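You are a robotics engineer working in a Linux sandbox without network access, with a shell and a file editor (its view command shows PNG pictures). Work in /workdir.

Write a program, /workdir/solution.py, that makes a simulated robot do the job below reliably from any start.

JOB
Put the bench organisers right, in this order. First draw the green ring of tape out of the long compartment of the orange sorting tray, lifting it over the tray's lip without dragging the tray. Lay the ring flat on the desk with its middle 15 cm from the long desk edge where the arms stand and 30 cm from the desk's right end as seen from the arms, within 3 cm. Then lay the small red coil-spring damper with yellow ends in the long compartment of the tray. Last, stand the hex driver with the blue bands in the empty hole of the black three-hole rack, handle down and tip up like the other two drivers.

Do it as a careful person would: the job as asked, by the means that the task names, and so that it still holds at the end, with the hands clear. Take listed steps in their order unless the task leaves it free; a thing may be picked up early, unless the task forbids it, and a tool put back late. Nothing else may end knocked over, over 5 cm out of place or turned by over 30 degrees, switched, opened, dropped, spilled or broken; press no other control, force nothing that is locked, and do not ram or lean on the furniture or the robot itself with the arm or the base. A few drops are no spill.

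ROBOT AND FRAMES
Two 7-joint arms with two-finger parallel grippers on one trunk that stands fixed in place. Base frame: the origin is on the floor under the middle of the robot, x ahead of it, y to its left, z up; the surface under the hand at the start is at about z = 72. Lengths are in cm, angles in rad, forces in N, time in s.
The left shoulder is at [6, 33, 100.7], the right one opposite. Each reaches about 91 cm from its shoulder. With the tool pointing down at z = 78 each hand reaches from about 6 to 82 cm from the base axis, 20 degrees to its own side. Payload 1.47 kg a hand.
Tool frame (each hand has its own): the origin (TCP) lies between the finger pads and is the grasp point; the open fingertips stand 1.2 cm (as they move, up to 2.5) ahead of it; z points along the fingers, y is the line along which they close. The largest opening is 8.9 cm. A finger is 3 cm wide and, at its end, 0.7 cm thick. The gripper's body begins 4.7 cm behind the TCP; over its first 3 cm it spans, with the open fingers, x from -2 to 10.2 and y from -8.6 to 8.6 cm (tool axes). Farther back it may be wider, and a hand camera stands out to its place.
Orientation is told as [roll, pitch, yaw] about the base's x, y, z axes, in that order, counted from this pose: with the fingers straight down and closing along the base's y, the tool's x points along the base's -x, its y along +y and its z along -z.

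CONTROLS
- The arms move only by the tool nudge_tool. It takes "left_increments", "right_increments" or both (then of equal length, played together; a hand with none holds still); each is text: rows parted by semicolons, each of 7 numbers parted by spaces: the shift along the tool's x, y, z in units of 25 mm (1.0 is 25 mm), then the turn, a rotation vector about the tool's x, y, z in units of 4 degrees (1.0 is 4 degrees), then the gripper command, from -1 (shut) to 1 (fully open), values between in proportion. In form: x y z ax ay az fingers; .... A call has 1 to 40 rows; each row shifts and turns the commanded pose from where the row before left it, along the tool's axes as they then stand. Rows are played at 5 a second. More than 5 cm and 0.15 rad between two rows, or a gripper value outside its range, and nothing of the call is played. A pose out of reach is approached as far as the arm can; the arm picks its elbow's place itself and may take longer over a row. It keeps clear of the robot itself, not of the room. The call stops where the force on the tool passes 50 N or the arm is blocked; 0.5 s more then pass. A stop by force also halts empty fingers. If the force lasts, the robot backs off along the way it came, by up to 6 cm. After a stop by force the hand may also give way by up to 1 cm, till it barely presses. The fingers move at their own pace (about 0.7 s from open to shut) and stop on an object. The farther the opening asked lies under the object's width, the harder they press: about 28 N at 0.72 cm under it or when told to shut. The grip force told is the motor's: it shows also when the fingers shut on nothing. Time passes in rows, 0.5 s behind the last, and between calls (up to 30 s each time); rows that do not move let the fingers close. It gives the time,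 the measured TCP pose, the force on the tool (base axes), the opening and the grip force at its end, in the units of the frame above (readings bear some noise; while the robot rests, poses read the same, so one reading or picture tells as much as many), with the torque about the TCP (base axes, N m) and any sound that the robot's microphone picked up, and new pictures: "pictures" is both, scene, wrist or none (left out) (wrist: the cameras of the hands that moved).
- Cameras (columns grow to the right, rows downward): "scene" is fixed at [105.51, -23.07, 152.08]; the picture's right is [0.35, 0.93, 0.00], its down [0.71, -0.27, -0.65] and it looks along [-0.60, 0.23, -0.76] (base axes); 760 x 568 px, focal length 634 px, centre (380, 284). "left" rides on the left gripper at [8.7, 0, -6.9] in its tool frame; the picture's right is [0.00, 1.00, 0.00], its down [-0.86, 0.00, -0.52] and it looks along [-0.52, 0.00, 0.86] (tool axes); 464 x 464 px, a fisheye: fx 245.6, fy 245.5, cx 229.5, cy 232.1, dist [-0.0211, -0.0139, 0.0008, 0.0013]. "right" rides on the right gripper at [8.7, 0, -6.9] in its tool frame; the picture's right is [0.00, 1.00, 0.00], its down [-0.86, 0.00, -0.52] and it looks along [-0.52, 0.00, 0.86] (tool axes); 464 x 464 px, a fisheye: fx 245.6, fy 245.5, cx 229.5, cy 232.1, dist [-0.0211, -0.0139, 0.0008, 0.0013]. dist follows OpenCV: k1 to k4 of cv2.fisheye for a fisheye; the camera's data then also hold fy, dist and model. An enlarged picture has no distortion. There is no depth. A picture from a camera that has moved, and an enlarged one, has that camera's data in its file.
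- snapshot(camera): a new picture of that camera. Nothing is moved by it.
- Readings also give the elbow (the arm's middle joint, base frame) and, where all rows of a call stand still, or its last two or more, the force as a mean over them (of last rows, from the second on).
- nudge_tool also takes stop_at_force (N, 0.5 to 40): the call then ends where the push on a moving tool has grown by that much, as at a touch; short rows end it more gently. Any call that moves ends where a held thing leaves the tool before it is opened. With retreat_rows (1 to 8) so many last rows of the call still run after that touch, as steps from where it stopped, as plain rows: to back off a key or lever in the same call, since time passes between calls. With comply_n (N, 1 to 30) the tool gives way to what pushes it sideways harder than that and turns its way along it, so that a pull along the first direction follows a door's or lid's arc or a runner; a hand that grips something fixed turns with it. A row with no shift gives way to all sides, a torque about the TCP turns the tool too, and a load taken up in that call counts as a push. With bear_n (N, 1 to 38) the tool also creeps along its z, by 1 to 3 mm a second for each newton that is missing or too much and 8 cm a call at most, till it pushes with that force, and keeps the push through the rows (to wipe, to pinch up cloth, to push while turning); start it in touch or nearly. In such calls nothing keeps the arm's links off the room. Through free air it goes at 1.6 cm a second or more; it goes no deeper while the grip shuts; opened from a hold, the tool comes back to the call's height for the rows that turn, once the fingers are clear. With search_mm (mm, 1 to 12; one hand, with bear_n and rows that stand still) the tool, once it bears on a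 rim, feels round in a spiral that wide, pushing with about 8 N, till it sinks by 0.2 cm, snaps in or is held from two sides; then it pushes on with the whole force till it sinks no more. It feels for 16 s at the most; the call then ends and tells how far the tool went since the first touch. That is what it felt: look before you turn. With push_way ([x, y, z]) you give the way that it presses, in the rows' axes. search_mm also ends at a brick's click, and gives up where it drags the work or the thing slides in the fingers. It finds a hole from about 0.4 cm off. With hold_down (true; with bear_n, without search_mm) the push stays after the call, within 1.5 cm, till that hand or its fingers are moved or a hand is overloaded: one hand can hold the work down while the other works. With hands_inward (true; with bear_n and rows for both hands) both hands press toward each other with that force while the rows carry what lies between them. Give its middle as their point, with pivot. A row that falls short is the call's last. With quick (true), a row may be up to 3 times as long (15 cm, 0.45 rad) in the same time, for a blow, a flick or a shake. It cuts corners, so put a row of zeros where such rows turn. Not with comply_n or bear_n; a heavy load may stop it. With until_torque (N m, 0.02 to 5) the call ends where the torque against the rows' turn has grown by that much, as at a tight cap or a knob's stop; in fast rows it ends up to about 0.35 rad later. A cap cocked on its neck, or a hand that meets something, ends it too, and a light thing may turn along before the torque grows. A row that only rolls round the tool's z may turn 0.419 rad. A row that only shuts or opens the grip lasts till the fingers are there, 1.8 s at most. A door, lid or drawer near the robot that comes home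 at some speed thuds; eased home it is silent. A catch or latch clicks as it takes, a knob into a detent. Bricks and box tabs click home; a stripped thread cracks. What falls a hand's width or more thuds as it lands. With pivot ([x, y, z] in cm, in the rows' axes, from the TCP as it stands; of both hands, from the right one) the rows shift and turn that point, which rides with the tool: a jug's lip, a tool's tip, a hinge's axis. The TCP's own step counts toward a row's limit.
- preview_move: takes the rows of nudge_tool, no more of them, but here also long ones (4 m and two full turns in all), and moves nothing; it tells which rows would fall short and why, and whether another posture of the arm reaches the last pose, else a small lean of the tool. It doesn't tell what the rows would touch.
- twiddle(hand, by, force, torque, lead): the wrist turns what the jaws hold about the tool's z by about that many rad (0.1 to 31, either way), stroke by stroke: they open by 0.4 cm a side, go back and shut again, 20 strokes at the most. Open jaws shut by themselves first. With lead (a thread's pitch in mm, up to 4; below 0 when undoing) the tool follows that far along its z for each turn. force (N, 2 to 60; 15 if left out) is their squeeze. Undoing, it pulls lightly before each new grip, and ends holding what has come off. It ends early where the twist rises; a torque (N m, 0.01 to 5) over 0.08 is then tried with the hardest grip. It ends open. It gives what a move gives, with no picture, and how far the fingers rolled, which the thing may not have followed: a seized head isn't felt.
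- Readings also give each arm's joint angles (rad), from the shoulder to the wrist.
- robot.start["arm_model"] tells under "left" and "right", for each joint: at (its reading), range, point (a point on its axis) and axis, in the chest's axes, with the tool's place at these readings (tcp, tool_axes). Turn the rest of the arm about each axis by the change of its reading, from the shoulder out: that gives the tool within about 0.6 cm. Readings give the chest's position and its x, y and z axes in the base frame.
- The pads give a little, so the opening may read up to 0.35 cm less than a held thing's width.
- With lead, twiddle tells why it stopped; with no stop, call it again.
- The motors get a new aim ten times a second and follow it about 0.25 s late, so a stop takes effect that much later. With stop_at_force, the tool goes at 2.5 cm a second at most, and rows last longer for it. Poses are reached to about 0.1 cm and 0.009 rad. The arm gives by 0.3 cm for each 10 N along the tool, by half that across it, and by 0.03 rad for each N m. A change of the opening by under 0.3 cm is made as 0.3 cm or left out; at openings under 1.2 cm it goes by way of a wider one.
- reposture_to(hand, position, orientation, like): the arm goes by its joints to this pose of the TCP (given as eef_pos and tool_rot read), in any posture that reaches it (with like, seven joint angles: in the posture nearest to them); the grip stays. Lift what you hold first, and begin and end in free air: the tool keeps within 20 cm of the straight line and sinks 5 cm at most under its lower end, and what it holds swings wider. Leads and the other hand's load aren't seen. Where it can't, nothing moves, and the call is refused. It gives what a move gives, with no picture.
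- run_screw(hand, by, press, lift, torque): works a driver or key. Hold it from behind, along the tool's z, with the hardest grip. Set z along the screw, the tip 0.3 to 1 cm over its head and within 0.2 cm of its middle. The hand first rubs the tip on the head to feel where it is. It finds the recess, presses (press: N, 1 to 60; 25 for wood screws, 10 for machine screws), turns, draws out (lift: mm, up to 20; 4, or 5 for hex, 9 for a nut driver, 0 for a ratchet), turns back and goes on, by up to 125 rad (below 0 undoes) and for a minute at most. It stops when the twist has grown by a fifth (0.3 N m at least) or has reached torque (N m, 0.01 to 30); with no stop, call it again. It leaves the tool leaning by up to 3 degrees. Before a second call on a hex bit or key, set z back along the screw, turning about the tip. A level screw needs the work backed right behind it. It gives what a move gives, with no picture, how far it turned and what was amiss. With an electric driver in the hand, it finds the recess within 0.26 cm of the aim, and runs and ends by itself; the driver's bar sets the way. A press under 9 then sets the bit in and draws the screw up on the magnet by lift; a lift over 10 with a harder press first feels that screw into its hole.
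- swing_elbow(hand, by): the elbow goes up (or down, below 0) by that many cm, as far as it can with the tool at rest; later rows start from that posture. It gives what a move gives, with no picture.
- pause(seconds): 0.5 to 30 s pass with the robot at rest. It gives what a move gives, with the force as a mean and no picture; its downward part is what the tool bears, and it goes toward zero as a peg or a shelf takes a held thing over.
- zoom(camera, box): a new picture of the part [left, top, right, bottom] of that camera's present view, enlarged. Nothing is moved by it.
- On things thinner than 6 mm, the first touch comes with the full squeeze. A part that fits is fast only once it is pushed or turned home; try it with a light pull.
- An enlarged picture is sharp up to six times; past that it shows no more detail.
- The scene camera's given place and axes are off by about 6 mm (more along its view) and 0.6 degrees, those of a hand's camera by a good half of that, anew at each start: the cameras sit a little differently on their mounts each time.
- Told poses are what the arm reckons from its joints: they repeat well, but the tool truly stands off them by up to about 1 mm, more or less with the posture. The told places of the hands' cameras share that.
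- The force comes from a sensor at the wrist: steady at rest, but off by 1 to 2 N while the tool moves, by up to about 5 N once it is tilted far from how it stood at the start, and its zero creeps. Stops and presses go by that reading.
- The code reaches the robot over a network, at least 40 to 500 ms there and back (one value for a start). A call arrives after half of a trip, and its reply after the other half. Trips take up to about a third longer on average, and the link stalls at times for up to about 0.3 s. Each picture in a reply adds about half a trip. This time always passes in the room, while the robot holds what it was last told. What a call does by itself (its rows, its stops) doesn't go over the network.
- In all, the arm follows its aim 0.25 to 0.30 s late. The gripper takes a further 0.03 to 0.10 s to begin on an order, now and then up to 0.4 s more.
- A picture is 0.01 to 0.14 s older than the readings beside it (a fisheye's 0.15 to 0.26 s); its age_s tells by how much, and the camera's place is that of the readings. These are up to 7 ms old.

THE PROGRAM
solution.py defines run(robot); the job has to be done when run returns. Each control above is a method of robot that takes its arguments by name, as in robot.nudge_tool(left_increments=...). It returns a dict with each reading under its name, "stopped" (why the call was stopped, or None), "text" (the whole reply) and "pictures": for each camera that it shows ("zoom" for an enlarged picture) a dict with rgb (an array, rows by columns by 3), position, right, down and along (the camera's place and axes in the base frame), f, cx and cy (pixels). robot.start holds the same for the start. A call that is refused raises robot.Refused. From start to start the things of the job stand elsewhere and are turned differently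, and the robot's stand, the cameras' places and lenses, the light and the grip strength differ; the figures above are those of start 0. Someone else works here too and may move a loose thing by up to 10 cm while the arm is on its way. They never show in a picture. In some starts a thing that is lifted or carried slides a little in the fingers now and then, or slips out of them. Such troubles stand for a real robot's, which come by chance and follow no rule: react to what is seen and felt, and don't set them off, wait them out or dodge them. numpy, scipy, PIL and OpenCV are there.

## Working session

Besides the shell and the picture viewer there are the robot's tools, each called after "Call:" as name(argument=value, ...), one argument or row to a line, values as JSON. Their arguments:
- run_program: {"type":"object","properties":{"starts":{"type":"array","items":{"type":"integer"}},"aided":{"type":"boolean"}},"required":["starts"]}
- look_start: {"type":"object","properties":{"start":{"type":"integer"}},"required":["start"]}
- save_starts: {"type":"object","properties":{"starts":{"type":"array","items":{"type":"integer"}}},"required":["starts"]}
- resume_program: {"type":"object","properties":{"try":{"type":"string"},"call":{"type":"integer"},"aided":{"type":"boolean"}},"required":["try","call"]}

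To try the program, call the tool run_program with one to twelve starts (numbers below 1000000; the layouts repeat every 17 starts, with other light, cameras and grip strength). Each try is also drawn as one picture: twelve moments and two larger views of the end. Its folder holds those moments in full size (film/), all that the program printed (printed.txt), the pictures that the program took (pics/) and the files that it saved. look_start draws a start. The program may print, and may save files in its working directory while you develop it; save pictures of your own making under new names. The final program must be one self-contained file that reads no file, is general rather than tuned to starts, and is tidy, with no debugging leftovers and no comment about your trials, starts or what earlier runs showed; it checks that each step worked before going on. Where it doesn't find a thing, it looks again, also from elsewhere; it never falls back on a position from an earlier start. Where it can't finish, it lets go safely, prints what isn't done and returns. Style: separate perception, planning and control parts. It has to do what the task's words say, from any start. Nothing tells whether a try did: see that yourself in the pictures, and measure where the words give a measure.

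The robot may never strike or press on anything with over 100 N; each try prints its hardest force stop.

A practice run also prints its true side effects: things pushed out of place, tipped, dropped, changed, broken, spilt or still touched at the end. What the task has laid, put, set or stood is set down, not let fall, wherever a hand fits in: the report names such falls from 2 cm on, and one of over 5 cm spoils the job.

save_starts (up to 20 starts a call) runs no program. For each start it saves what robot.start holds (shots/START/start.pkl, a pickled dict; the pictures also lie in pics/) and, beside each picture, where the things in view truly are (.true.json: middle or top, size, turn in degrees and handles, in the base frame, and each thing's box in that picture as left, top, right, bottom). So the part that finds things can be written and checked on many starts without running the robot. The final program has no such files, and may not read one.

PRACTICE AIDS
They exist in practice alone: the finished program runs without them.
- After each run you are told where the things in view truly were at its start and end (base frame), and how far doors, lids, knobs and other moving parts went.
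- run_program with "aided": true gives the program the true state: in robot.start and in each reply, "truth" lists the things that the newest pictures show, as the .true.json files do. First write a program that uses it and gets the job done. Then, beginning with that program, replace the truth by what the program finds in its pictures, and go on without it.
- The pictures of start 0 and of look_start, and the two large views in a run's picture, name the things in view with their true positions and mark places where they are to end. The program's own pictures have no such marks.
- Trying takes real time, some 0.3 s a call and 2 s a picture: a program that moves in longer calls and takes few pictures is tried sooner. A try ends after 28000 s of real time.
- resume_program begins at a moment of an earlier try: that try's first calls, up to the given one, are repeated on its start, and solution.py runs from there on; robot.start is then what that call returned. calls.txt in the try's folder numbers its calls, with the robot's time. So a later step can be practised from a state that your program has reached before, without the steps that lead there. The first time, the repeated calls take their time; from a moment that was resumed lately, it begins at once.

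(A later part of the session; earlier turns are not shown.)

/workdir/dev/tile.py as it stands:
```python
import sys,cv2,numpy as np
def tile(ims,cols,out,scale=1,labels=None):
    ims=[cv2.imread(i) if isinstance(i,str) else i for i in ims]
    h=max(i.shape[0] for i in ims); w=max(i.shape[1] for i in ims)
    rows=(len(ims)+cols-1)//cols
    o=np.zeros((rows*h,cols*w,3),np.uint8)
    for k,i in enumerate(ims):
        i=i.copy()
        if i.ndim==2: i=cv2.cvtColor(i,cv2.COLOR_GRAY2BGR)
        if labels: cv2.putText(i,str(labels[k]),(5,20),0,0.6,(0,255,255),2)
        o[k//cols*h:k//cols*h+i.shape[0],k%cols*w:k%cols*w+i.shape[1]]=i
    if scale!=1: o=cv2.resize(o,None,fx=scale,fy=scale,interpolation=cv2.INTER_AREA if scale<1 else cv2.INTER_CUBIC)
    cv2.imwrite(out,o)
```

Call:
run_program(
  starts=[0],
  aided=true,
)

```text
start 0: the program ran to its end; ended at 80 s after 47 calls; force stops 0; side effects: none; picture: runs/002_start0/film.png
truly, at the start (base frame, cm): insulating tape middle [43.7, 5.0, 73.3], turned -90.0 degrees; desk front top [37.0, 33.0, 72.0], turned -90.0 degrees; spare damper middle [49.5, 36.5, 72.7], turned -115.0 degrees; sorting tray top [43.7, 5.0, 72.4], turned -90.0 degrees; blue banded hex driver middle [35.4, -27.0, 72.8], turned -90.0 degrees; left rack hole top [68.0, -33.8, 72.4], turned -90.0 degrees; charger mode dial middle [69.2, 16.4, 77.0], turned to 35.0 degrees (shut -35.0, open 35.0); charger start button middle [69.2, 13.1, 76.2], slid to -0.0 (shut 0.0, open 0.2); balance board middle [63.5, 22.5, 72.8], turned -90.0 degrees; battery charger middle [72.0, 18.0, 74.6], turned -90.0 degrees; wheel nut middle [58.4, 27.6, 72.7], turned -30.0 degrees; wheel nut middle [56.6, 27.6, 72.7], turned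 -70.0 degrees; balance board lead middle [66.4, 26.3, 72.4]; parts dish middle [57.5, 28.4, 72.8], turned -90.0 degrees; cell checker middle [58.0, 6.0, 73.2], turned -98.0 degrees; wheel nut middle [58.4, 29.3, 72.7], turned -50.0 degrees
truly, at the end (base frame, cm): insulating tape middle [43.7, 5.0, 73.3], turned -90.0 degrees; desk front top [37.0, 33.0, 72.0], turned -90.0 degrees; spare damper middle [49.5, 36.5, 72.7], turned -115.0 degrees; sorting tray top [43.7, 5.0, 72.4], turned -90.0 degrees; blue banded hex driver middle [35.4, -27.0, 72.8], turned -90.0 degrees; left rack hole top [68.0, -33.8, 72.4], turned -90.0 degrees; cleaning toothbrush middle [53.5, -25.0, 72.8], turned -87.0 degrees; ball bearing middle [36.0, 0.7, 72.6], turned -90.0 degrees; ball bearing middle [38.0, 2.2, 72.6], turned -90.0 degrees; sponge middle [58.0, -6.0, 73.6]; dusting brush middle [58.0, -25.0, 72.8], turned -82.0 degrees; ball bearing middle [35.0, 3.0, 72.6], turned -90.0 degrees; sorting tray middle [40.0, 5.0, 73.1], turned -90.0 degrees; rod end middle [37.5, 7.1, 72.6], turned -15.0 degrees; rod end middle [38.1, 8.5, 72.6], turned -100.0 degrees; rod end middle [35.2, 9.0, 72.6], turned -70.0 degrees
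truly, parts that move: charger mode dial turns from -35 (shut) to 35 (open) degrees: 35 at the start, 35 to 35 on the way, 35 at the end; charger start button slides from 0 (shut) to 2 (open) mm: -0 at the start, -0 to -0 on the way, -0 at the end; kitchen scale tare button slides from 0 (shut) to 2 (open) mm: -0 at the start, -0 to -0 on the way, -0 at the end
9, -1.302] None 1.6 [0.1, 0.2, 0.0] 79.4
{'stopped': None, 'text': 'right hand would fall short: row 2 (row 2: the arm is stretched; short by 12.2 cm and 0.0 rad; no clear posture reaches the last pose from here)', 'right hand would fall short': 'row 2 (row 2: the arm is stretched; short by 12.2 cm and 0.0 rad; no clear posture reaches the last pose from here)', 'truth': [{'name': 'insulating tape', 'centre': [43.7, 5.0, 73.3], 'size': [6.2, 6.2, 1.9], 'yaw': -90.0, 'tilt': 0, 'foot_top_z': [72.4, 74.3]}, {'name': 'desk front', 'top': [37.0, 33.0, 72.0], 'size': [132.0, 25.0], 'yaw': -90.0}, {'name': 'spare damper', 'centre': [49.5, 36.5, 72.7], 'size': [5.6, 1.4, 1.4], 'yaw': -115.0, 'tilt': 0, 'foot_top_z': [72.0, 73.4]}, {'name': 'sorting tray', 'top': [43.7, 5.0, 72.4], 'size': [11.6, 6.4], 'yaw': -90.0}, {'name': 'blue banded hex driver', 'centre': [35.4, -27.0, 72.8], 'size': [1.6, 1.6, 16.8], 'yaw': -90.0, 'tilt': 90, 'foot_top_z': [72.0, 73.6]}, {'name': 'left rack hole', 'top': [68.0, -33.8, 72.4], 'size': [2.1, 2.1], 'yaw': -90.0}, {'name': 'cleaning toothbrush', 'centre': [53.5, -25.0, 72.8], 'size': [19.0, 1.5, 1.7], 'yaw': -87.0, 'tilt': 0, 'foot_top_z': [72.0, 73.7], 'handles': [[53.3, -21.2, 72.4]]}, {'name': 'ball bearing', 'centre': [36.0, 0.7, 72.6], 'size': [1.4, 1.2, 0.4], 'yaw': -90.0, 'tilt': 0, 'foot_top_z': [72.4, 72.8]}, {'name': 'ball bearing', 'centre': [38.0, 2.2, 72.6], 'size': [1.4,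 1.2, 0.4], 'yaw': -90.0, 'tilt': 0, 'foot_top_z': [72.4, 72.8]}, {'name': 'sponge', 'centre': [58.0, -6.0, 73.6], 'corners': [[62.9, -3.8, 72.3], [54.1, -2.3, 72.3], [53.1, -8.2, 73.7], [61.9, -9.7, 74.9]], 'top_z': 75.2}, {'name': 'dusting brush', 'centre': [58.0, -25.0, 72.8], 'size': [22.0, 5.1, 1.7], 'yaw': -82.0, 'tilt': 0, 'foot_top_z': [72.0, 73.7], 'handles': [[57.1, -18.6, 72.8]]}, {'name': 'ball bearing', 'centre': [35.0, 3.0, 72.6], 'size': [1.4, 1.2, 0.4], 'yaw': -90.0, 'tilt': 0, 'foot_top_z': [72.4, 72.8]}, {'name': 'sorting tray', 'centre': [40.0, 5.0, 73.1], 'size': [13.0, 15.0, 2.2], 'yaw': -90.0, 'tilt': 0, 'foot_top_z': [72.0, 74.2]}, {'name': 'rod end', 'centre': [37.5, 7.1, 72.6], 'size': [1.9, 0.9, 0.4], 'yaw': -15.0, 'tilt': 0, 'foot_top_z': [72.4, 72.8]}, {'name': 'rod end', 'centre': [38.1, 8.5, 72.6], 'size': [1.9, 0.9, 0.4], 'yaw': -100.0, 'tilt': 0, 'foot_top_z': [72.4, 72.8]}, {'name': 'rod end', 'centre': [35.2, 9.0, 72.6], 'size': [1.9, 0.9, 0.4], 'yaw': -70.0, 'tilt': 0, 'foot_top_z': [72.4, 72.8]}], 'pictures': {}}
```

```bash
cd /workdir/runs/002_start0; ls . pics; grep -v "^left_\|^right_\|^chest" printed.txt | cut -c1-260 | head -70; head -5 calls.txt | cut -c1-200
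```

```text
.:
calls.txt
film
film.png
pics
printed.txt
solution.py

pics:
000_left.json
000_left.png
000_right.json
000_right.png
000_scene.json
000_scene.png
002_right.json
002_right.png
002_scene.json
002_scene.png
003_right.json
003_right.png
004_zoom.json
004_zoom.png
005_right.json
005_right.png
007_zoom.json
007_zoom.png
009_right.json
009_right.png
011_zoom.json
011_zoom.png
012_left.json
012_left.png
013_zoom.json
013_zoom.png
017_scene.json
017_scene.png
019_zoom.json
019_zoom.png
026_zoom.json
026_zoom.png
034_zoom.json
034_zoom.png
041_zoom.json
041_zoom.png
049_zoom.json
049_zoom.png
057_zoom.json
057_zoom.png
left [ 35.  50. 100.] -> [34.84, 49.97, 99.93] [-0.003, -0.004, -0.002] [0.66, -0.887, -0.881, 2.356, -0.641, 1.468, -3.061] None 8.9 [-0.2, -0.1, 0.0] 4.2
t: 4.2
left joints allow a turn about the tool's z of: [0.698, -6.283]
dict_keys(['stopped', 'text', 't', 'left_eef_pos', 'left_tool_rot', 'left_ft_force', 'left_wrist_torque', 'left_width', 'left_finger_force', 'left_joint angles', 'left_elbow', 'right_eef_pos', 'right_tool_rot', 'right_ft_force', 'right_wrist_torque', 'right_wi
right [ 40. -27. 100.] -> [39.98, -27.06, 100.05] [-0.002, -0.002, 0.0] [1.206, -0.709, -0.812, 2.346, -0.508, 1.358, -2.494] None 8.9 [0.3, -0.1, 0.1] 5.7
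right [ 38. -27.  86.] -> [38.01, -26.97, 86.0] [-0.002, 0.002, 0.0] [1.218, -0.599, -1.045, 2.662, -0.658, 0.927, -2.447] None 8.9 [0.1, 0.1, 0.2] 7.9
1.53 times; it has an f, cx and cy of its own
{'position': array([ 29.41, -27.02,  92.93]), 'right': array([-3.e-04,  1.e+00,  6.e-04]), 'down': array([ 8.556e-01, -1.000e-04,  5.177e-01]), 'along': array([ 5.176e-01,  7.000e-04, -8.556e-01]), 'f': 375.9, 'cx': 230.4, 'cy': 467.1, 'age_s': 0.161, 'rgb': (
right [45.  5. 90.] -> [44.93, 5.14, 90.04] [-0.003, 0.0, 0.002] [1.609, 0.508, -0.977, 1.812, 0.471, 1.08, -2.684] None 8.9 [-0.2, 0.0, 0.5] 11.7
right [ 45. -10. 100.] -> [44.98, -10.08, 99.97] [0.005, -0.004, 0.004] [1.796, -0.234, -1.175, 2.033, -0.229, 1.203, -2.431] None 8.9 [-0.4, 0.2, -0.1] 14.6
right [ 70. -34. 100.] -> [69.92, -34.14, 99.9] [0.004, 0.005, -0.005] [2.618, -0.82, -2.162, 1.037, -0.648, 1.573, -2.864] None 8.9 [0.1, -0.1, 0.3] 17.9
left [50. 36. 86.] -> [49.91, 36.05, 85.93] [0.0, 0.004, 0.002] [1.653, -0.567, -1.641, 2.262, -0.707, 0.97, -2.69] None 8.9 [0.1, 0.2, -0.3] 21.3
left [ 35.  50. 100.] -> [35.0, 49.97, 99.96] [-0.002, -0.005, 0.0] [0.801, -1.018, -0.925, 2.337, -0.747, 1.569, -2.953] None 8.9 [0.1, 0.2, -0.1] 24.6
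right [ 42. -15.  90.] -> [42.0, -15.01, 89.93] [-0.002, -0.002, -0.005] [1.649, -0.328, -1.143, 2.381, -0.377, 0.935, -2.379] None 8.9 [-0.1, -0.1, -0.3] 27.9
right [ 42. -15.  80.] -> [41.97, -14.95, 80.04] [0.0, 0.0, 0.367] [2.334, -0.29, -1.901, 2.47, -0.473, 0.632, -2.695] None 8.9 [-0.2, -0.4, 0.0] 29.7
right [ 42. -15.  80.] -> [42.04, -15.0, 80.05] [0.002, 0.0, 0.358] [2.334, -0.29, -1.902, 2.468, -0.473, 0.632, -2.69] None 8.9 [0.1, 0.0, -0.2] 30.9
right [ 42. -15.  76.] -> [41.96, -14.94, 76.0] [0.002, 0.0, 0.358] [2.531, -0.412, -2.135, 2.457, -0.684, 0.562, -2.539] None 8.9 [0.0, 0.8, -0.1] 32.6
right [ 42.  -15.   72.5] -> [41.94, -15.03, 73.23] [0.002, 0.0, 0.358] [2.641, -0.482, -2.271, 2.442, -0.803, 0.513, -2.456] stopped in row 20 (right hand): the force on the tool changed by as much as was asked; the commanded pose now lies on the row's line, 
t: 37.5
right joints allow a turn about the tool's z of: [5.76, -0.873]
stopped in row 20 (right hand): the force on the tool changed by as much as was asked; the commanded pose now lies on the row's line, as far along as the tool got
right [ 41.94 -15.03  73.23] -> [41.94, -15.03, 73.23] [0.002, 0.0, 0.358] [2.641, -0.482, -2.271, 2.443, -0.803, 0.513, -2.456] None 8.9 [0.0, 0.3, 0.2] 38.5
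right [ 42. -15.  80.] -> [42.04, -14.99, 80.02] [0.002, -0.002, 0.358] [2.328, -0.297, -1.897, 2.47, -0.485, 0.632, -2.679] None 8.9 [0.0, -0.4, 0.0] 40.0
right [ 42. -15.  80.] -> [42.02, -14.98, 80.02] [0.002, 0.0, 0.366] [2.325, -0.298, -1.894, 2.468, -0.487, 0.634, -2.686] None 6.21 [-0.2, -0.3, -0.1] 41.1
right [ 42. -15.  76.] -> [42.02, -15.01, 76.03] [-0.005, 0.005, 0.359] [2.529, -0.417, -2.129, 2.452, -0.691, 0.578, -2.534] None 6.21 [0.0, 0.4, 0.0] 42.8
right [ 42.  -15.   72.5] -> [41.95, -15.02, 74.1] [-0.003, 0.005, 0.359] [2.615, -0.461, -2.232, 2.443, -0.763, 0.539, -2.484] stopped in row 14 (right hand): the force on the tool changed by as much as was asked; the commanded pose now lies on the row's line
t: 46.5
right joints allow a turn about the tool's z of: [5.76, -0.873]
stopped in row 14 (right hand): the force on the tool changed by as much as was asked; the commanded pose now lies on the row's line, as far along as the tool got
right [ 41.95 -15.02  74.1 ] -> [41.95, -15.02, 74.1] [-0.005, 0.005, 0.359] [2.615, -0.461, -2.232, 2.443, -0.763, 0.539, -2.482] None 6.21 [0.2, 0.1, 0.6] 47.6
right [ 42. -15.  80.] -> [42.01, -15.08, 80.01] [0.0, -0.007, 0.359] [2.32, -0.288, -1.892, 2.477, -0.482, 0.62, -2.686] None 6.21 [-0.1, 0.4, 0.3] 49.0
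right [ 42. -15.  80.] -> [41.97, -14.94, 80.01] [0.007, 0.0, 0.36] [2.325, -0.298, -1.894, 2.47, -0.478, 0.63, -2.686] None 3.58 [0.1, 0.1, -0.2] 50.1
right [ 42. -15.  76.] -> [42.02, -15.11, 75.97] [-0.005, 0.004, 0.36] [2.531, -0.414, -2.135, 2.456, -0.691, 0.571, -2.534] None 3.58 [-0.1, -0.1, 0.1] 51.9
right [ 42.  -15.   72.5] -> [41.95, -14.95, 74.48] [-0.005, 0.002, 0.36] [2.601, -0.449, -2.215, 2.449, -0.754, 0.541, -2.487] stopped in row 13 (right hand): the force on the tool changed by as much as was asked; the commanded pose now lies on the row's line
t: 55.3
right joints allow a turn about the tool's z of: [5.76, -0.873]
stopped in row 13 (right hand): the force on the tool changed by as much as was asked; the commanded pose now lies on the row's line, as far along as the tool got
right [ 41.95 -14.95  74.48] -> [41.95, -14.94, 74.48] [-0.005, 0.002, 0.36] [2.602, -0.449, -2.215, 2.449, -0.754, 0.541, -2.487] None 3.58 [0.0, -0.3, 0.6] 56.4
right [ 42. -15.  80.] -> [42.0, -15.1, 79.9] [0.002, -0.003, 0.356] [2.327, -0.293, -1.899, 2.475, -0.485, 0.623, -2.681] None 3.58 [0.1, -0.4, -0.3] 57.6
right [ 42. -15.  80.] -> [42.03, -14.93, 80.08] [0.004, -0.002, 0.366] [2.321, -0.297, -1.89, 2.468, -0.483, 0.632, -2.69] None 1.6 [0.2, 0.0, 0.1] 59.3
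right [ 42. -15.  76.] -> [41.98, -15.03, 75.99] [-0.003, 0.005, 0.358] [2.529, -0.415, -2.131, 2.454, -0.691, 0.574, -2.534] None 1.6 [-0.2, 0.1, 0.2] 61.0
right [ 42.  -15.   72.5] -> [41.99, -15.05, 74.54] [-0.003, 0.004, 0.358] [2.599, -0.447, -2.213, 2.449, -0.744, 0.541, -2.496] stopped in row 12 (right hand): the force on the tool changed by as much as was asked; the commanded pose now lies on the row's lin
t: 64.2
right joints allow a turn about the tool's z of: [5.76, -0.873]
stopped in row 12 (right hand): the force on the tool changed by as much as was asked; the commanded pose now lies on the row's line, as far along as the tool got
right [ 41.99 -15.05  74.54] -> [41.99, -15.05, 74.54] [-0.003, 0.004, 0.358] [2.597, -0.447, -2.213, 2.449, -0.744, 0.541, -2.496] None 1.6 [-0.2, 0.2, 0.2] 65.3
right [ 42. -15.  80.] -> [41.95, -15.02, 79.99] [0.002, -0.005, 0.358] [2.327, -0.286, -1.895, 2.477, -0.475, 0.621, -2.688] None 1.6 [0.0, 0.6, -0.1] 66.5
right [ 42. -15.  80.] -> [42.03, -15.02, 79.96] [0.002, -0.004, 0.358] [2.33, -0.29, -1.901, 2.471, -0.476, 0.625, -2.688] None 0.0 [0.1, 0.2, 0.0] 68.1
right [ 42. -15.  76.] -> [42.04, -14.92, 76.08] [-0.003, 0.004, 0.366] [2.532, -0.414, -2.131, 2.452, -0.686, 0.574, -2.545] None 0.0 [0.0, 0.3, 0.3] 69.9
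right [ 42.  -15.   72.5] -> [41.96, -15.0, 74.45] [-0.003, 0.005, 0.365] [2.604, -0.45, -2.218, 2.445, -0.745, 0.545, -2.503] stopped in row 13 (right hand): the force on the tool changed by as much as was asked; the commanded pose now lies on the row's line,
t: 73.3
right joints allow a turn about the tool's z of: [5.76, -0.873]
stopped in row 13 (right hand): the force on the tool changed by as much as was asked; the commanded pose now lies on the row's line, as far along as the tool got
right [ 41.96 -15.    74.45] -> [41.96, -14.98, 74.45] [-0.004, 0.005, 0.367] [2.604, -0.45, -2.218, 2.445, -0.745, 0.545, -2.503] None 0.0 [0.4, -0.1, 0.3] 74.4
right [ 42. -15.  80.] -> [41.96, -15.01, 79.99] [0.002, -0.001, 0.358] [2.33, -0.291, -1.899, 2.471, -0.48, 0.627, -2.684] None 0.0 [0.0, 0.1, 0.2] 75.7
right [ 42. -15.  80.] -> [41.99, -14.99, 80.06] [0.002, 0.003, -1.211] [2.618, -0.152, -2.175, 2.485, -0.225, 0.579, -1.302] None 1.6 [0.1, 0.2, 0.0] 79.4
{'stopped': None, 'text': 'right hand would fall short: row 2 (row 2: the arm is stretched; short by 12.2 cm and 0.0 rad; no clear posture reaches the last pose from here)', 'right hand would fall short': 'row 2 (row 2: the arm is stretched; short by 12.2 cm a
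1 4.2 s nudge_tool
2 5.7 s nudge_tool
3 7.9 s nudge_tool
4 8.5 s zoom
5 11.7 s nudge_tool
```

```bash
cd /workdir/dev; python3 -c "
from tile import *
p='../runs/002_start0/pics/'
tile([p+x+'.png' for x in ['002_right','004_zoom','007_zoom','009_right','011_zoom','013_zoom']],3,'../view/a.jpg')
tile([p+x+'.png' for x in ['019_zoom','026_zoom','041_zoom','057_zoom']],2,'../view/b.jpg',scale=0.8)
"; cat ../runs/002_start0/pics/004_zoom.json ../runs/002_start0/pics/019_zoom.json; grep -n "^left joints\|^right joints" ../runs/002_start0/printed.txt | head -2
```

```text
{"position": [29.41, -27.02, 92.93], "right": [-0.0003, 1.0, 0.0006], "down": [0.8556, -0.0001, 0.5177], "along": [0.5176, 0.0007, -0.8556], "f": 375.9, "cx": 230.4, "cy": 467.1, "age_s": 0.161}{"position": [105.51, -23.07, 152.08], "right": [0.3549, 0.9349, 0.0], "down": [0.7144, -0.2712, -0.645], "along": [-0.603, 0.2289, -0.7642], "f": 2182.9, "cx": 621.0, "cy": 495.7, "age_s": 0.123}19:left joints allow a turn about the tool's z of: [0.698, -6.283]
54:right joints allow a turn about the tool's z of: [5.76, -0.873]
```

View /workdir/view/a.jpg

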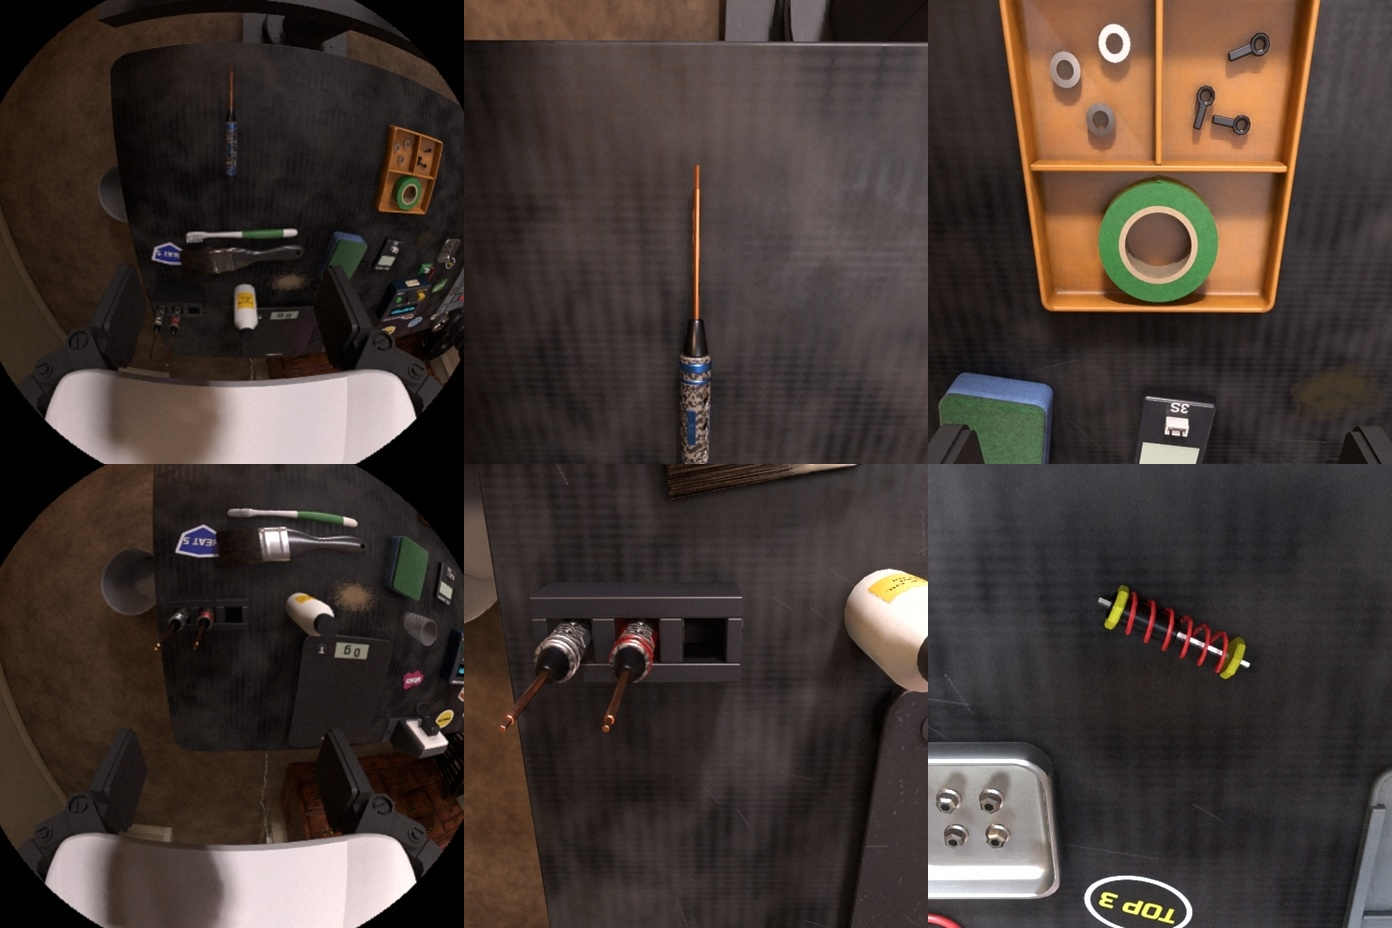

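View /workdir/view/b.jpg

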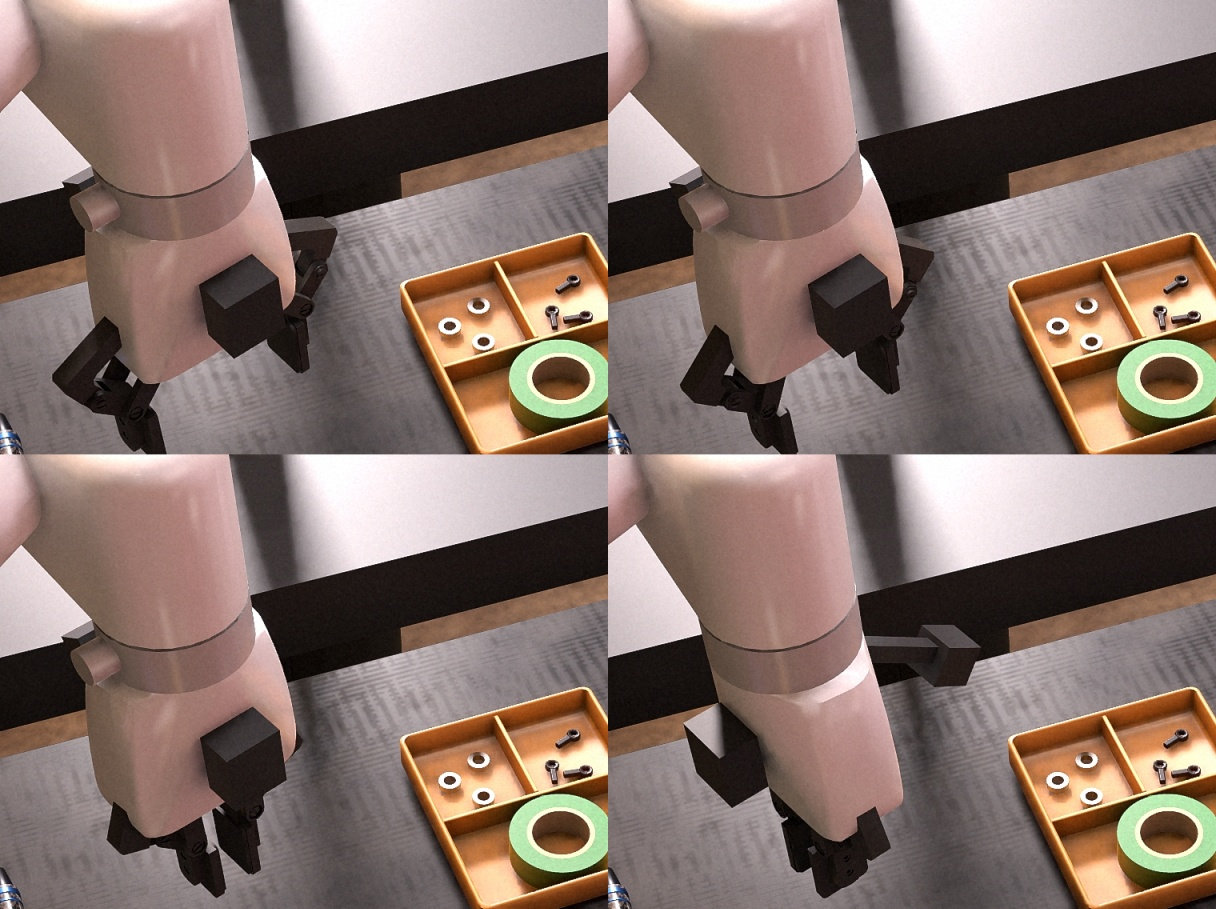

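```bash
cd /workdir
cat > solution.py <<'E'
import numpy as np, pickle, cv2
from scipy.spatial.transform import Rotation as Rot
R0=np.diag([-1.,1,-1]); Z=np.array([0,0,1.])
def rot(yaw,pitch): return Rot.from_euler('xyz',[0,pitch,yaw]).as_matrix()@R0
def wrap(a): return (a+np.pi)%(2*np.pi)-np.pi
def hd(a): return np.array([np.cos(a),np.sin(a),0])
class A:
    def __init__(s,robot): s.r=robot; s.last=robot.start; s.g={'left':1,'right':1}; s.T={}; s.upd(robot.start); s.shots=[]
    def upd(s,r):
        if 't' in r and 'left_eef_pos' in r: s.last=r
        for t in r.get('truth',[]):
            n=t['name']
            if n=='sorting tray' and 'top' in t: n='comp'
            o=s.T.get(n); s.T[n]=t
            if o and any(k in n for k in ['tape','damper','tray','comp','driver','rack','bottle']):
                c=lambda t:np.array(t.get('centre',t.get('top')))
                if np.abs(c(o)-c(t)).max()>0.05 or o.get('yaw')!=t.get('yaw') or o.get('tilt')!=t.get('tilt'):
                    rel=''
                    for h in ['left','right']:
                        p,R=s.pose(h)
                        if np.linalg.norm(p-c(t))<6: rel='in %s %s'%(h,np.round(R.T@(c(t)-p),2))
                    print('      *',n,c(t),t.get('yaw'),t.get('tilt'),rel)
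        return r
    def pose(s,h): return np.array(s.last[h+'_eef_pos']),Rot.from_euler('xyz',s.last[h+'_tool_rot']).as_matrix()@R0
    def yp(s,h):
        p,R=s.pose(h); yaw=np.arctan2(-R[0,1],R[1,1]); return yaw,np.arctan2(R[2,0],-R[2,2])
    def move(s,h,p,yaw=None,pitch=None,w=None,step=3.,turn=None,**kw):
        if w is not None: s.g[h]=2*w/8.9-1
        p0,Ra=s.pose(h); p=np.array(p,float); y0,q0=s.yp(h)
        if yaw is None: yaw=y0
        if pitch is None: pitch=q0
        dy=wrap(yaw-y0)
        if abs(q0)<0.7 and turn is None:
            sg=1 if h=='left' else -1
            sh=np.array([6,33*sg,0]); az=lambda p:np.arctan2(*(p-sh)[1::-1])
            j=lambda d: s.last[h+'_joint angles'][6]+sg*(d-(az(p)-az(p0)))
            dy=min([dy,dy+2*np.pi,dy-2*np.pi],key=lambda d:abs(d)+20*max(0,abs(j(d))-3.3))
        if turn is not None: dy=turn+wrap(dy-turn)
        n=max(1,int(np.ceil(max(np.linalg.norm(p-p0)/step,np.hypot(dy,pitch-q0)/0.12))))
        rows=[];pa=p0
        for i in range(1,n+1):
            Ri=rot(y0+dy*i/n,q0+(pitch-q0)*i/n); pi=p0+(p-p0)*i/n
            rows.append(' '.join('%.5f'%v for v in [*(Ra.T@(pi-pa)/2.5),*(np.degrees(Rot.from_matrix(Ra.T@Ri).as_rotvec())/4),s.g[h]]))
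            Ra,pa=Ri,pi
        while rows:
            k=dict(kw)
            if len(rows)>40: k.pop('pictures',None)
            r=s.r.nudge_tool(**{h+'_increments':';'.join(rows[:40])},**k); rows=rows[40:]
            print(h[0],np.round(p,1),'e',np.round(r[h+'_eef_pos']-p,2),np.round(r[h+'_joint angles'],1),'el',r[h+'_elbow'][2],(r['stopped'] or '')[:70],r[h+'_width'],r[h+'_finger_force'],r[h+'_ft_force'],r['t'])
            s.upd(r); s.keep(r,h)
            if r['stopped']: break
        return s.last
    def keep(s,r,h):
        for c,p in r.get('pictures',{}).items(): s.shots.append(dict(cam=c,hand=h,pic=p,pose=s.pose(h) if h!='scene' else None,truth=dict(s.T),tag=s.tag))
    def grip(s,h,w,**kw):
        s.g[h]=2*w/8.9-1
        r=s.r.nudge_tool(**{h+'_increments':'0 0 0 0 0 0 %.4f'%s.g[h]},**kw); print(h[0],'grip',w,r[h+'_width'],r[h+'_finger_force'],r[h+'_ft_force'],r['stopped']); s.upd(r); s.keep(r,h)
    def zoom(s,h,box): r=s.upd(s.r.zoom(camera=h,box=box)); s.keep(r,h)
    def c(s,n): t=s.T[n]; return np.array(t.get('centre',t.get('top')),float),np.radians(t['yaw'])
    tag=''
def near(yaw,mid): return mid+wrap(2*(yaw-mid))/2
def run(robot):
    a=A(robot)
    a.tag='survey'
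    a.move('left',[40,35,106],0,0,pictures='wrist'); a.move('right',[40,-30,106],0,0,pictures='both')
    c,yaw=a.c('insulating tape'); dyaw=a.c('desk front')[1]+np.pi/2
    goal=a.c('desk front')[0]+hd(dyaw)*1-hd(dyaw+np.pi/2)*48
    h='right' if c[0]<60 else 'left'
    if h=='right': a.move('left',[30,55,106],0,0)
    a.tag='tape'
    a.move(h,[*c[:2],92],dyaw,0,pictures='wrist'); a.zoom(h,[110,40,350,280])
    c,_=a.c('insulating tape')
    a.move(h,[*c[:2],80],dyaw,0,w=8.0,pictures='wrist')
    c,_=a.c('insulating tape')
    a.move(h,[*c[:2],77],dyaw,0)
    a.move(h,[*c[:2],74.85],dyaw,0,step=.5,stop_at_force=6)
    a.grip(h,5.0,pictures='wrist')
    a.move(h,[*c[:2],79],step=.7,pictures='wrist')
    a.move(h,[*goal[:2],79],step=2,pictures='wrist')
    a.move(h,[*goal[:2],75.5],step=1)
    a.move(h,[*goal[:2],73.8],step=.15,stop_at_force=3)
    a.grip(h,8.0)
    a.move(h,[*goal[:2],92],pictures='wrist')
    a.move('right',[35,-40,100],0,0)
    a.tag='damper'; h='left'
    c,yaw=a.c('spare damper'); yaw=near(yaw,1.3)
    a.move(h,[*c[:2],92],yaw,0,pictures='wrist'); a.zoom(h,[150,80,310,240])
    c,yaw=a.c('spare damper'); yaw=near(yaw,1.3)
    a.move(h,[*c[:2],80],yaw,0,w=4,pictures='wrist')
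    c,yaw=a.c('spare damper'); yaw=near(yaw,1.3)
    a.move(h,[*c[:2],76.5],yaw,0)
    a.move(h,[*c[:2],74.7],yaw,0,step=.4,stop_at_force=6)
    a.grip(h,0,pictures='wrist')
    a.move(h,[*c[:2],79],step=.7,pictures='wrist')
    c,yaw=a.c('comp'); yaw=near(yaw,1.3)
    a.move(h,[*c[:2],79],yaw,0,step=2,pictures='wrist')
    a.move(h,[*c[:2],76],step=1)
    a.move(h,[*c[:2],74.3],step=.15,stop_at_force=3)
    a.grip(h,2.6)
    a.move(h,[*c[:2],92],pictures='wrist'); a.zoom(h,[110,40,350,280])
    a.move(h,[35,45,104],0.5,0)
    a.tag='rack'; h='right'
    hole,ry=a.c('left rack hole'); ry+=np.pi/2
    a.move(h,[45,-30,100],ry,0,w=8.9)
    for y in [ry,ry-np.pi]:
        a.move(h,hole+hd(y)*8.7+Z*24,y,0,pictures='wrist'); a.zoom(h,[160,30,300,170])
    a.tag='driver'
    B=np.radians(15)
    c,yaw=a.c('blue banded hex driver'); yaw+=np.pi/2
    a.move(h,[*c[:2],96],yaw,0,pictures='wrist'); a.zoom(h,[120,40,340,260])
    for z in [82,77]:
        c,yaw=a.c('blue banded hex driver'); yaw+=np.pi/2
        G=c+hd(yaw)*(8.4-7.6); R=rot(yaw,-B); hz=2.54*np.cos(B)+1.5*np.sin(B)+0.08
        p=G-R[:,2]*2.1; p[2]=72+hz
        a.move(h,[*p[:2],z],yaw,-B,w=4,pictures='wrist')
    a.move(h,p,yaw,-B,step=.4,stop_at_force=6)
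    a.grip(h,0,pictures='wrist'); a.zoom(h,[30,0,430,400])
    p,R=a.pose(h); end=R.T@(c+hd(yaw)*8.4-p)
    a.move(h,p+Z*4,step=.7,pictures='wrist')
    R1=rot(ry+np.pi,np.pi/2-B)
    over=hole+Z*6.0-R1@end
    mid=over-hd(ry)*14+Z*2
    a.move(h,p+Z*12,step=2)
    a.move(h,mid,ry+np.pi,np.pi/2-B,turn=-np.pi,pictures='both')
    a.move(h,over,ry+np.pi,np.pi/2-B,step=1.5,pictures='both'); a.zoom(h,[30,0,430,400])
    a.move(h,over,ry+np.pi,np.pi/2-B)
    a.move(h,over-Z*6.5,ry+np.pi,np.pi/2-B,step=.3,stop_at_force=4,pictures='both')
    a.grip(h,2.4,pictures='wrist')
    p,R=a.pose(h)
    a.move(h,p-R[:,2]*8,step=1,pictures='both')
    pickle.dump(a.shots,open('shots.pkl','wb'))
E
```

```text
(no output)
```

Call:
run_program(
  starts=[0],
  aided=true,
)

```text
start 0: the program ran to its end; ended at 134 s after 53 calls; force stops 0; side effects: none; picture: runs/003_start0/film.png
truly, at the start (base frame, cm): insulating tape middle [43.7, 5.0, 73.3], turned -90.0 degrees; desk front top [37.0, 33.0, 72.0], turned -90.0 degrees; spare damper middle [49.5, 36.5, 72.7], turned -115.0 degrees; sorting tray top [43.7, 5.0, 72.4], turned -90.0 degrees; blue banded hex driver middle [35.4, -27.0, 72.8], turned -90.0 degrees; left rack hole top [68.0, -33.8, 72.4], turned -90.0 degrees; charger mode dial middle [69.2, 16.4, 77.0], turned to 35.0 degrees (shut -35.0, open 35.0); charger start button middle [69.2, 13.1, 76.2], slid to -0.0 (shut 0.0, open 0.2); balance board middle [63.5, 22.5, 72.8], turned -90.0 degrees; battery charger middle [72.0, 18.0, 74.6], turned -90.0 degrees; wheel nut middle [58.4, 27.6, 72.7], turned -30.0 degrees; wheel nut middle [56.6, 27.6, 72.7], turned -70.0 degrees; balance board lead middle [66.4, 26.3, 72.4]; parts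 dish middle [57.5, 28.4, 72.8], turned -90.0 degrees; cell checker middle [58.0, 6.0, 73.2], turned -98.0 degrees; wheel nut middle [58.4, 29.3, 72.7], turned -50.0 degrees
truly, at the end (base frame, cm): insulating tape middle [38.2, -15.1, 72.9], turned -90.0 degrees; desk front top [37.0, 33.0, 72.0], turned -90.0 degrees; spare damper middle [43.7, 5.1, 73.1], turned -90.0 degrees; sorting tray top [43.7, 5.0, 72.4], turned -90.0 degrees; blue banded hex driver middle [67.9, -33.9, 80.8], turned 87.0 degrees; left rack hole top [68.0, -33.8, 72.4], turned -90.0 degrees; bottle cap middle [67.5, -24.0, 82.7], turned -90.0 degrees; red banded hex driver middle [68.0, -37.0, 80.8], turned -90.0 degrees; silver banded hex driver middle [68.0, -40.2, 80.8], turned -90.0 degrees; driver rack middle [68.0, -37.0, 74.5], turned -90.0 degrees; dusting brush middle [58.0, -25.0, 72.8], turned -82.0 degrees; shock oil bottle middle [67.5, -24.0, 77.6], turned -90.0 degrees; cleaning toothbrush middle [53.5, -25.0, 72.8], turned -87.0 degrees; kitchen scale tare button middle [73.4, -20.5, 73.9], slid to -0.0 (shut 0.0, open 0.2); sponge middle [58.0, -6.0, 73.6]; kitchen scale middle [82.0, -15.0, 72.9], turned -90.0 degrees
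truly, parts that move: charger mode dial turns from -35 (shut) to 35 (open) degrees: 35 at the start, 35 to 35 on the way, 35 at the end; charger start button slides from 0 (shut) to 2 (open) mm: -0 at the start, -0 to -0 on the way, -0 at the end; kitchen scale tare button slides from 0 (shut) to 2 (open) mm: -0 at the start, -0 to -0 on the way, -0 at the end
  2.2 -0.5  1.3 -2.7] el 127.4  8.9 0.0 [0.3, 0.4, 0.1] 82.7
r [ 76.7 -33.8  96.4] e [-1.61  0.1   0.27] [ 3.  -1.2 -2.3  0.3 -0.8  1.8 -3. ] el 109.39  8.9 0.1 [0.1, 0.1, -0.1] 86.7
r [ 59.3 -33.8  96.4] e [0.05 0.15 0.02] [ 2.5 -0.3 -2.4  1.8 -0.2  1.2  0.1] el 127.9  8.9 0.1 [-0.1, 0.1, 0.0] 94.4
r [ 35.4 -27.   96. ] e [0.09 0.27 0.01] [ 3.1  0.6 -2.9  2.6  0.2  1.2 -3.1] el 127.69  8.9 0.0 [0.0, 0.3, -0.5] 101.5
r [ 35.7 -27.   82. ] e [-0.13  0.3  12.16] [ 3.1  0.6 -2.9  2.7  0.2  1.1 -3.1] el 127.49  4.0 0.0 [0.0, 0.3, -0.1] 103.7
r [ 35.7 -27.   77. ] e [-0.03 -0.03 -0.07] [ 2.9  0.2 -2.6  3.   0.2 -0.  -3. ] el 130.29  4.0 0.1 [-0.2, 0.3, -0.1] 106.0
r [ 35.7 -27.   74.9] e [-0.06  0.07  0.12] [ 2.   0.1 -1.7  3.   0.2 -0.1 -3. ] el 130.01  4.0 0.0 [0.1, 0.7, -0.4] 108.5
r grip 0 1.63 28.5 [-0.3, 0.4, -0.2] None
r [ 35.6 -27.   79. ] e [ 0.   -0.01 -0.12] [ 3.1  0.3 -2.7  3.   0.3  0.1 -3.1] el 130.19  1.63 28.1 [-0.2, 0.1, -0.8] 112.5
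      * blue banded hex driver [ 35.4 -27.   76.7] -90.0 90 in right [ 0.77 -0.02  2.09]
r [ 35.6 -27.   87. ] e [ 0.16  0.09 -5.67] [ 3.1  0.4 -2.7  3.   0.3  0.3 -3. ] el 129.5  1.63 28.0 [-0.1, 0.7, -1.1] 113.9
      * blue banded hex driver [ 35.6 -26.9  79.1] -91.0 90 in right [ 0.74 -0.01  2.15]
r [ 51.7 -33.9  88.6] e [-0.07  0.08 -0.08] [ 2.3  0.1 -2.4  2.8  3.1  0.9 -3. ] el 130.21  1.63 27.9 [-0.6, 0.9, -0.5] 120.8
      * blue banded hex driver [ 53.8 -33.8  88.7] 91.0 0 in right [0.74 0.04 2.  ]
r [ 65.7 -33.9  86.6] e [-0.07 -0.03 -0.06] [ 1.3  1.2 -1.3  2.3  3.1  0.9 -2. ] el 111.09  1.63 28.1 [-0.4, 1.0, -0.8] 124.9
      * blue banded hex driver [ 67.9 -34.   86.7] 90.0 0 in right [0.77 0.09 2.1 ]
      * blue banded hex driver [ 67.9 -34.   86.7] 90.0 1 in right [0.77 0.09 2.1 ]
r [ 65.7 -33.9  86.6] e [-0.01 -0.02  0.01] [ 1.3  1.2 -1.3  2.3  3.1  0.9 -2. ] el 111.19  1.63 27.8 [-0.2, 1.0, -0.5] 127.5
      * blue banded hex driver [ 67.9 -34.   86.8] 90.0 1 in right [0.78 0.1  2.03]
r [ 65.7 -33.9  80.1] e [ 0.09 -0.1   5.86] [ 1.3  1.  -1.2  2.3  3.1  0.9 -2.1] el 114.58  1.63 28.1 [-0.4, 1.0, -0.9] 129.2
      * blue banded hex driver [ 68.  -34.   86.1] 90.0 1 in right [0.74 0.03 2.05]
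r grip 2.4 2.43 0.1 [-0.2, 1.0, -0.6] None
      * blue banded hex driver [ 67.9 -34.   80.8] 87.0 1 in right [-4.38  0.02  3.4 ]
r [ 58.1 -34.   88.1] e [-0.02 -0.05 -0.02] [ 1.5  0.9 -1.4  2.6  3.1  0.9 -2.2] el 117.59  2.43 0.1 [-0.3, 0.8, -0.4] 133.6
      * blue banded hex driver [ 67.9 -33.9  80.8] 87.0 0
```

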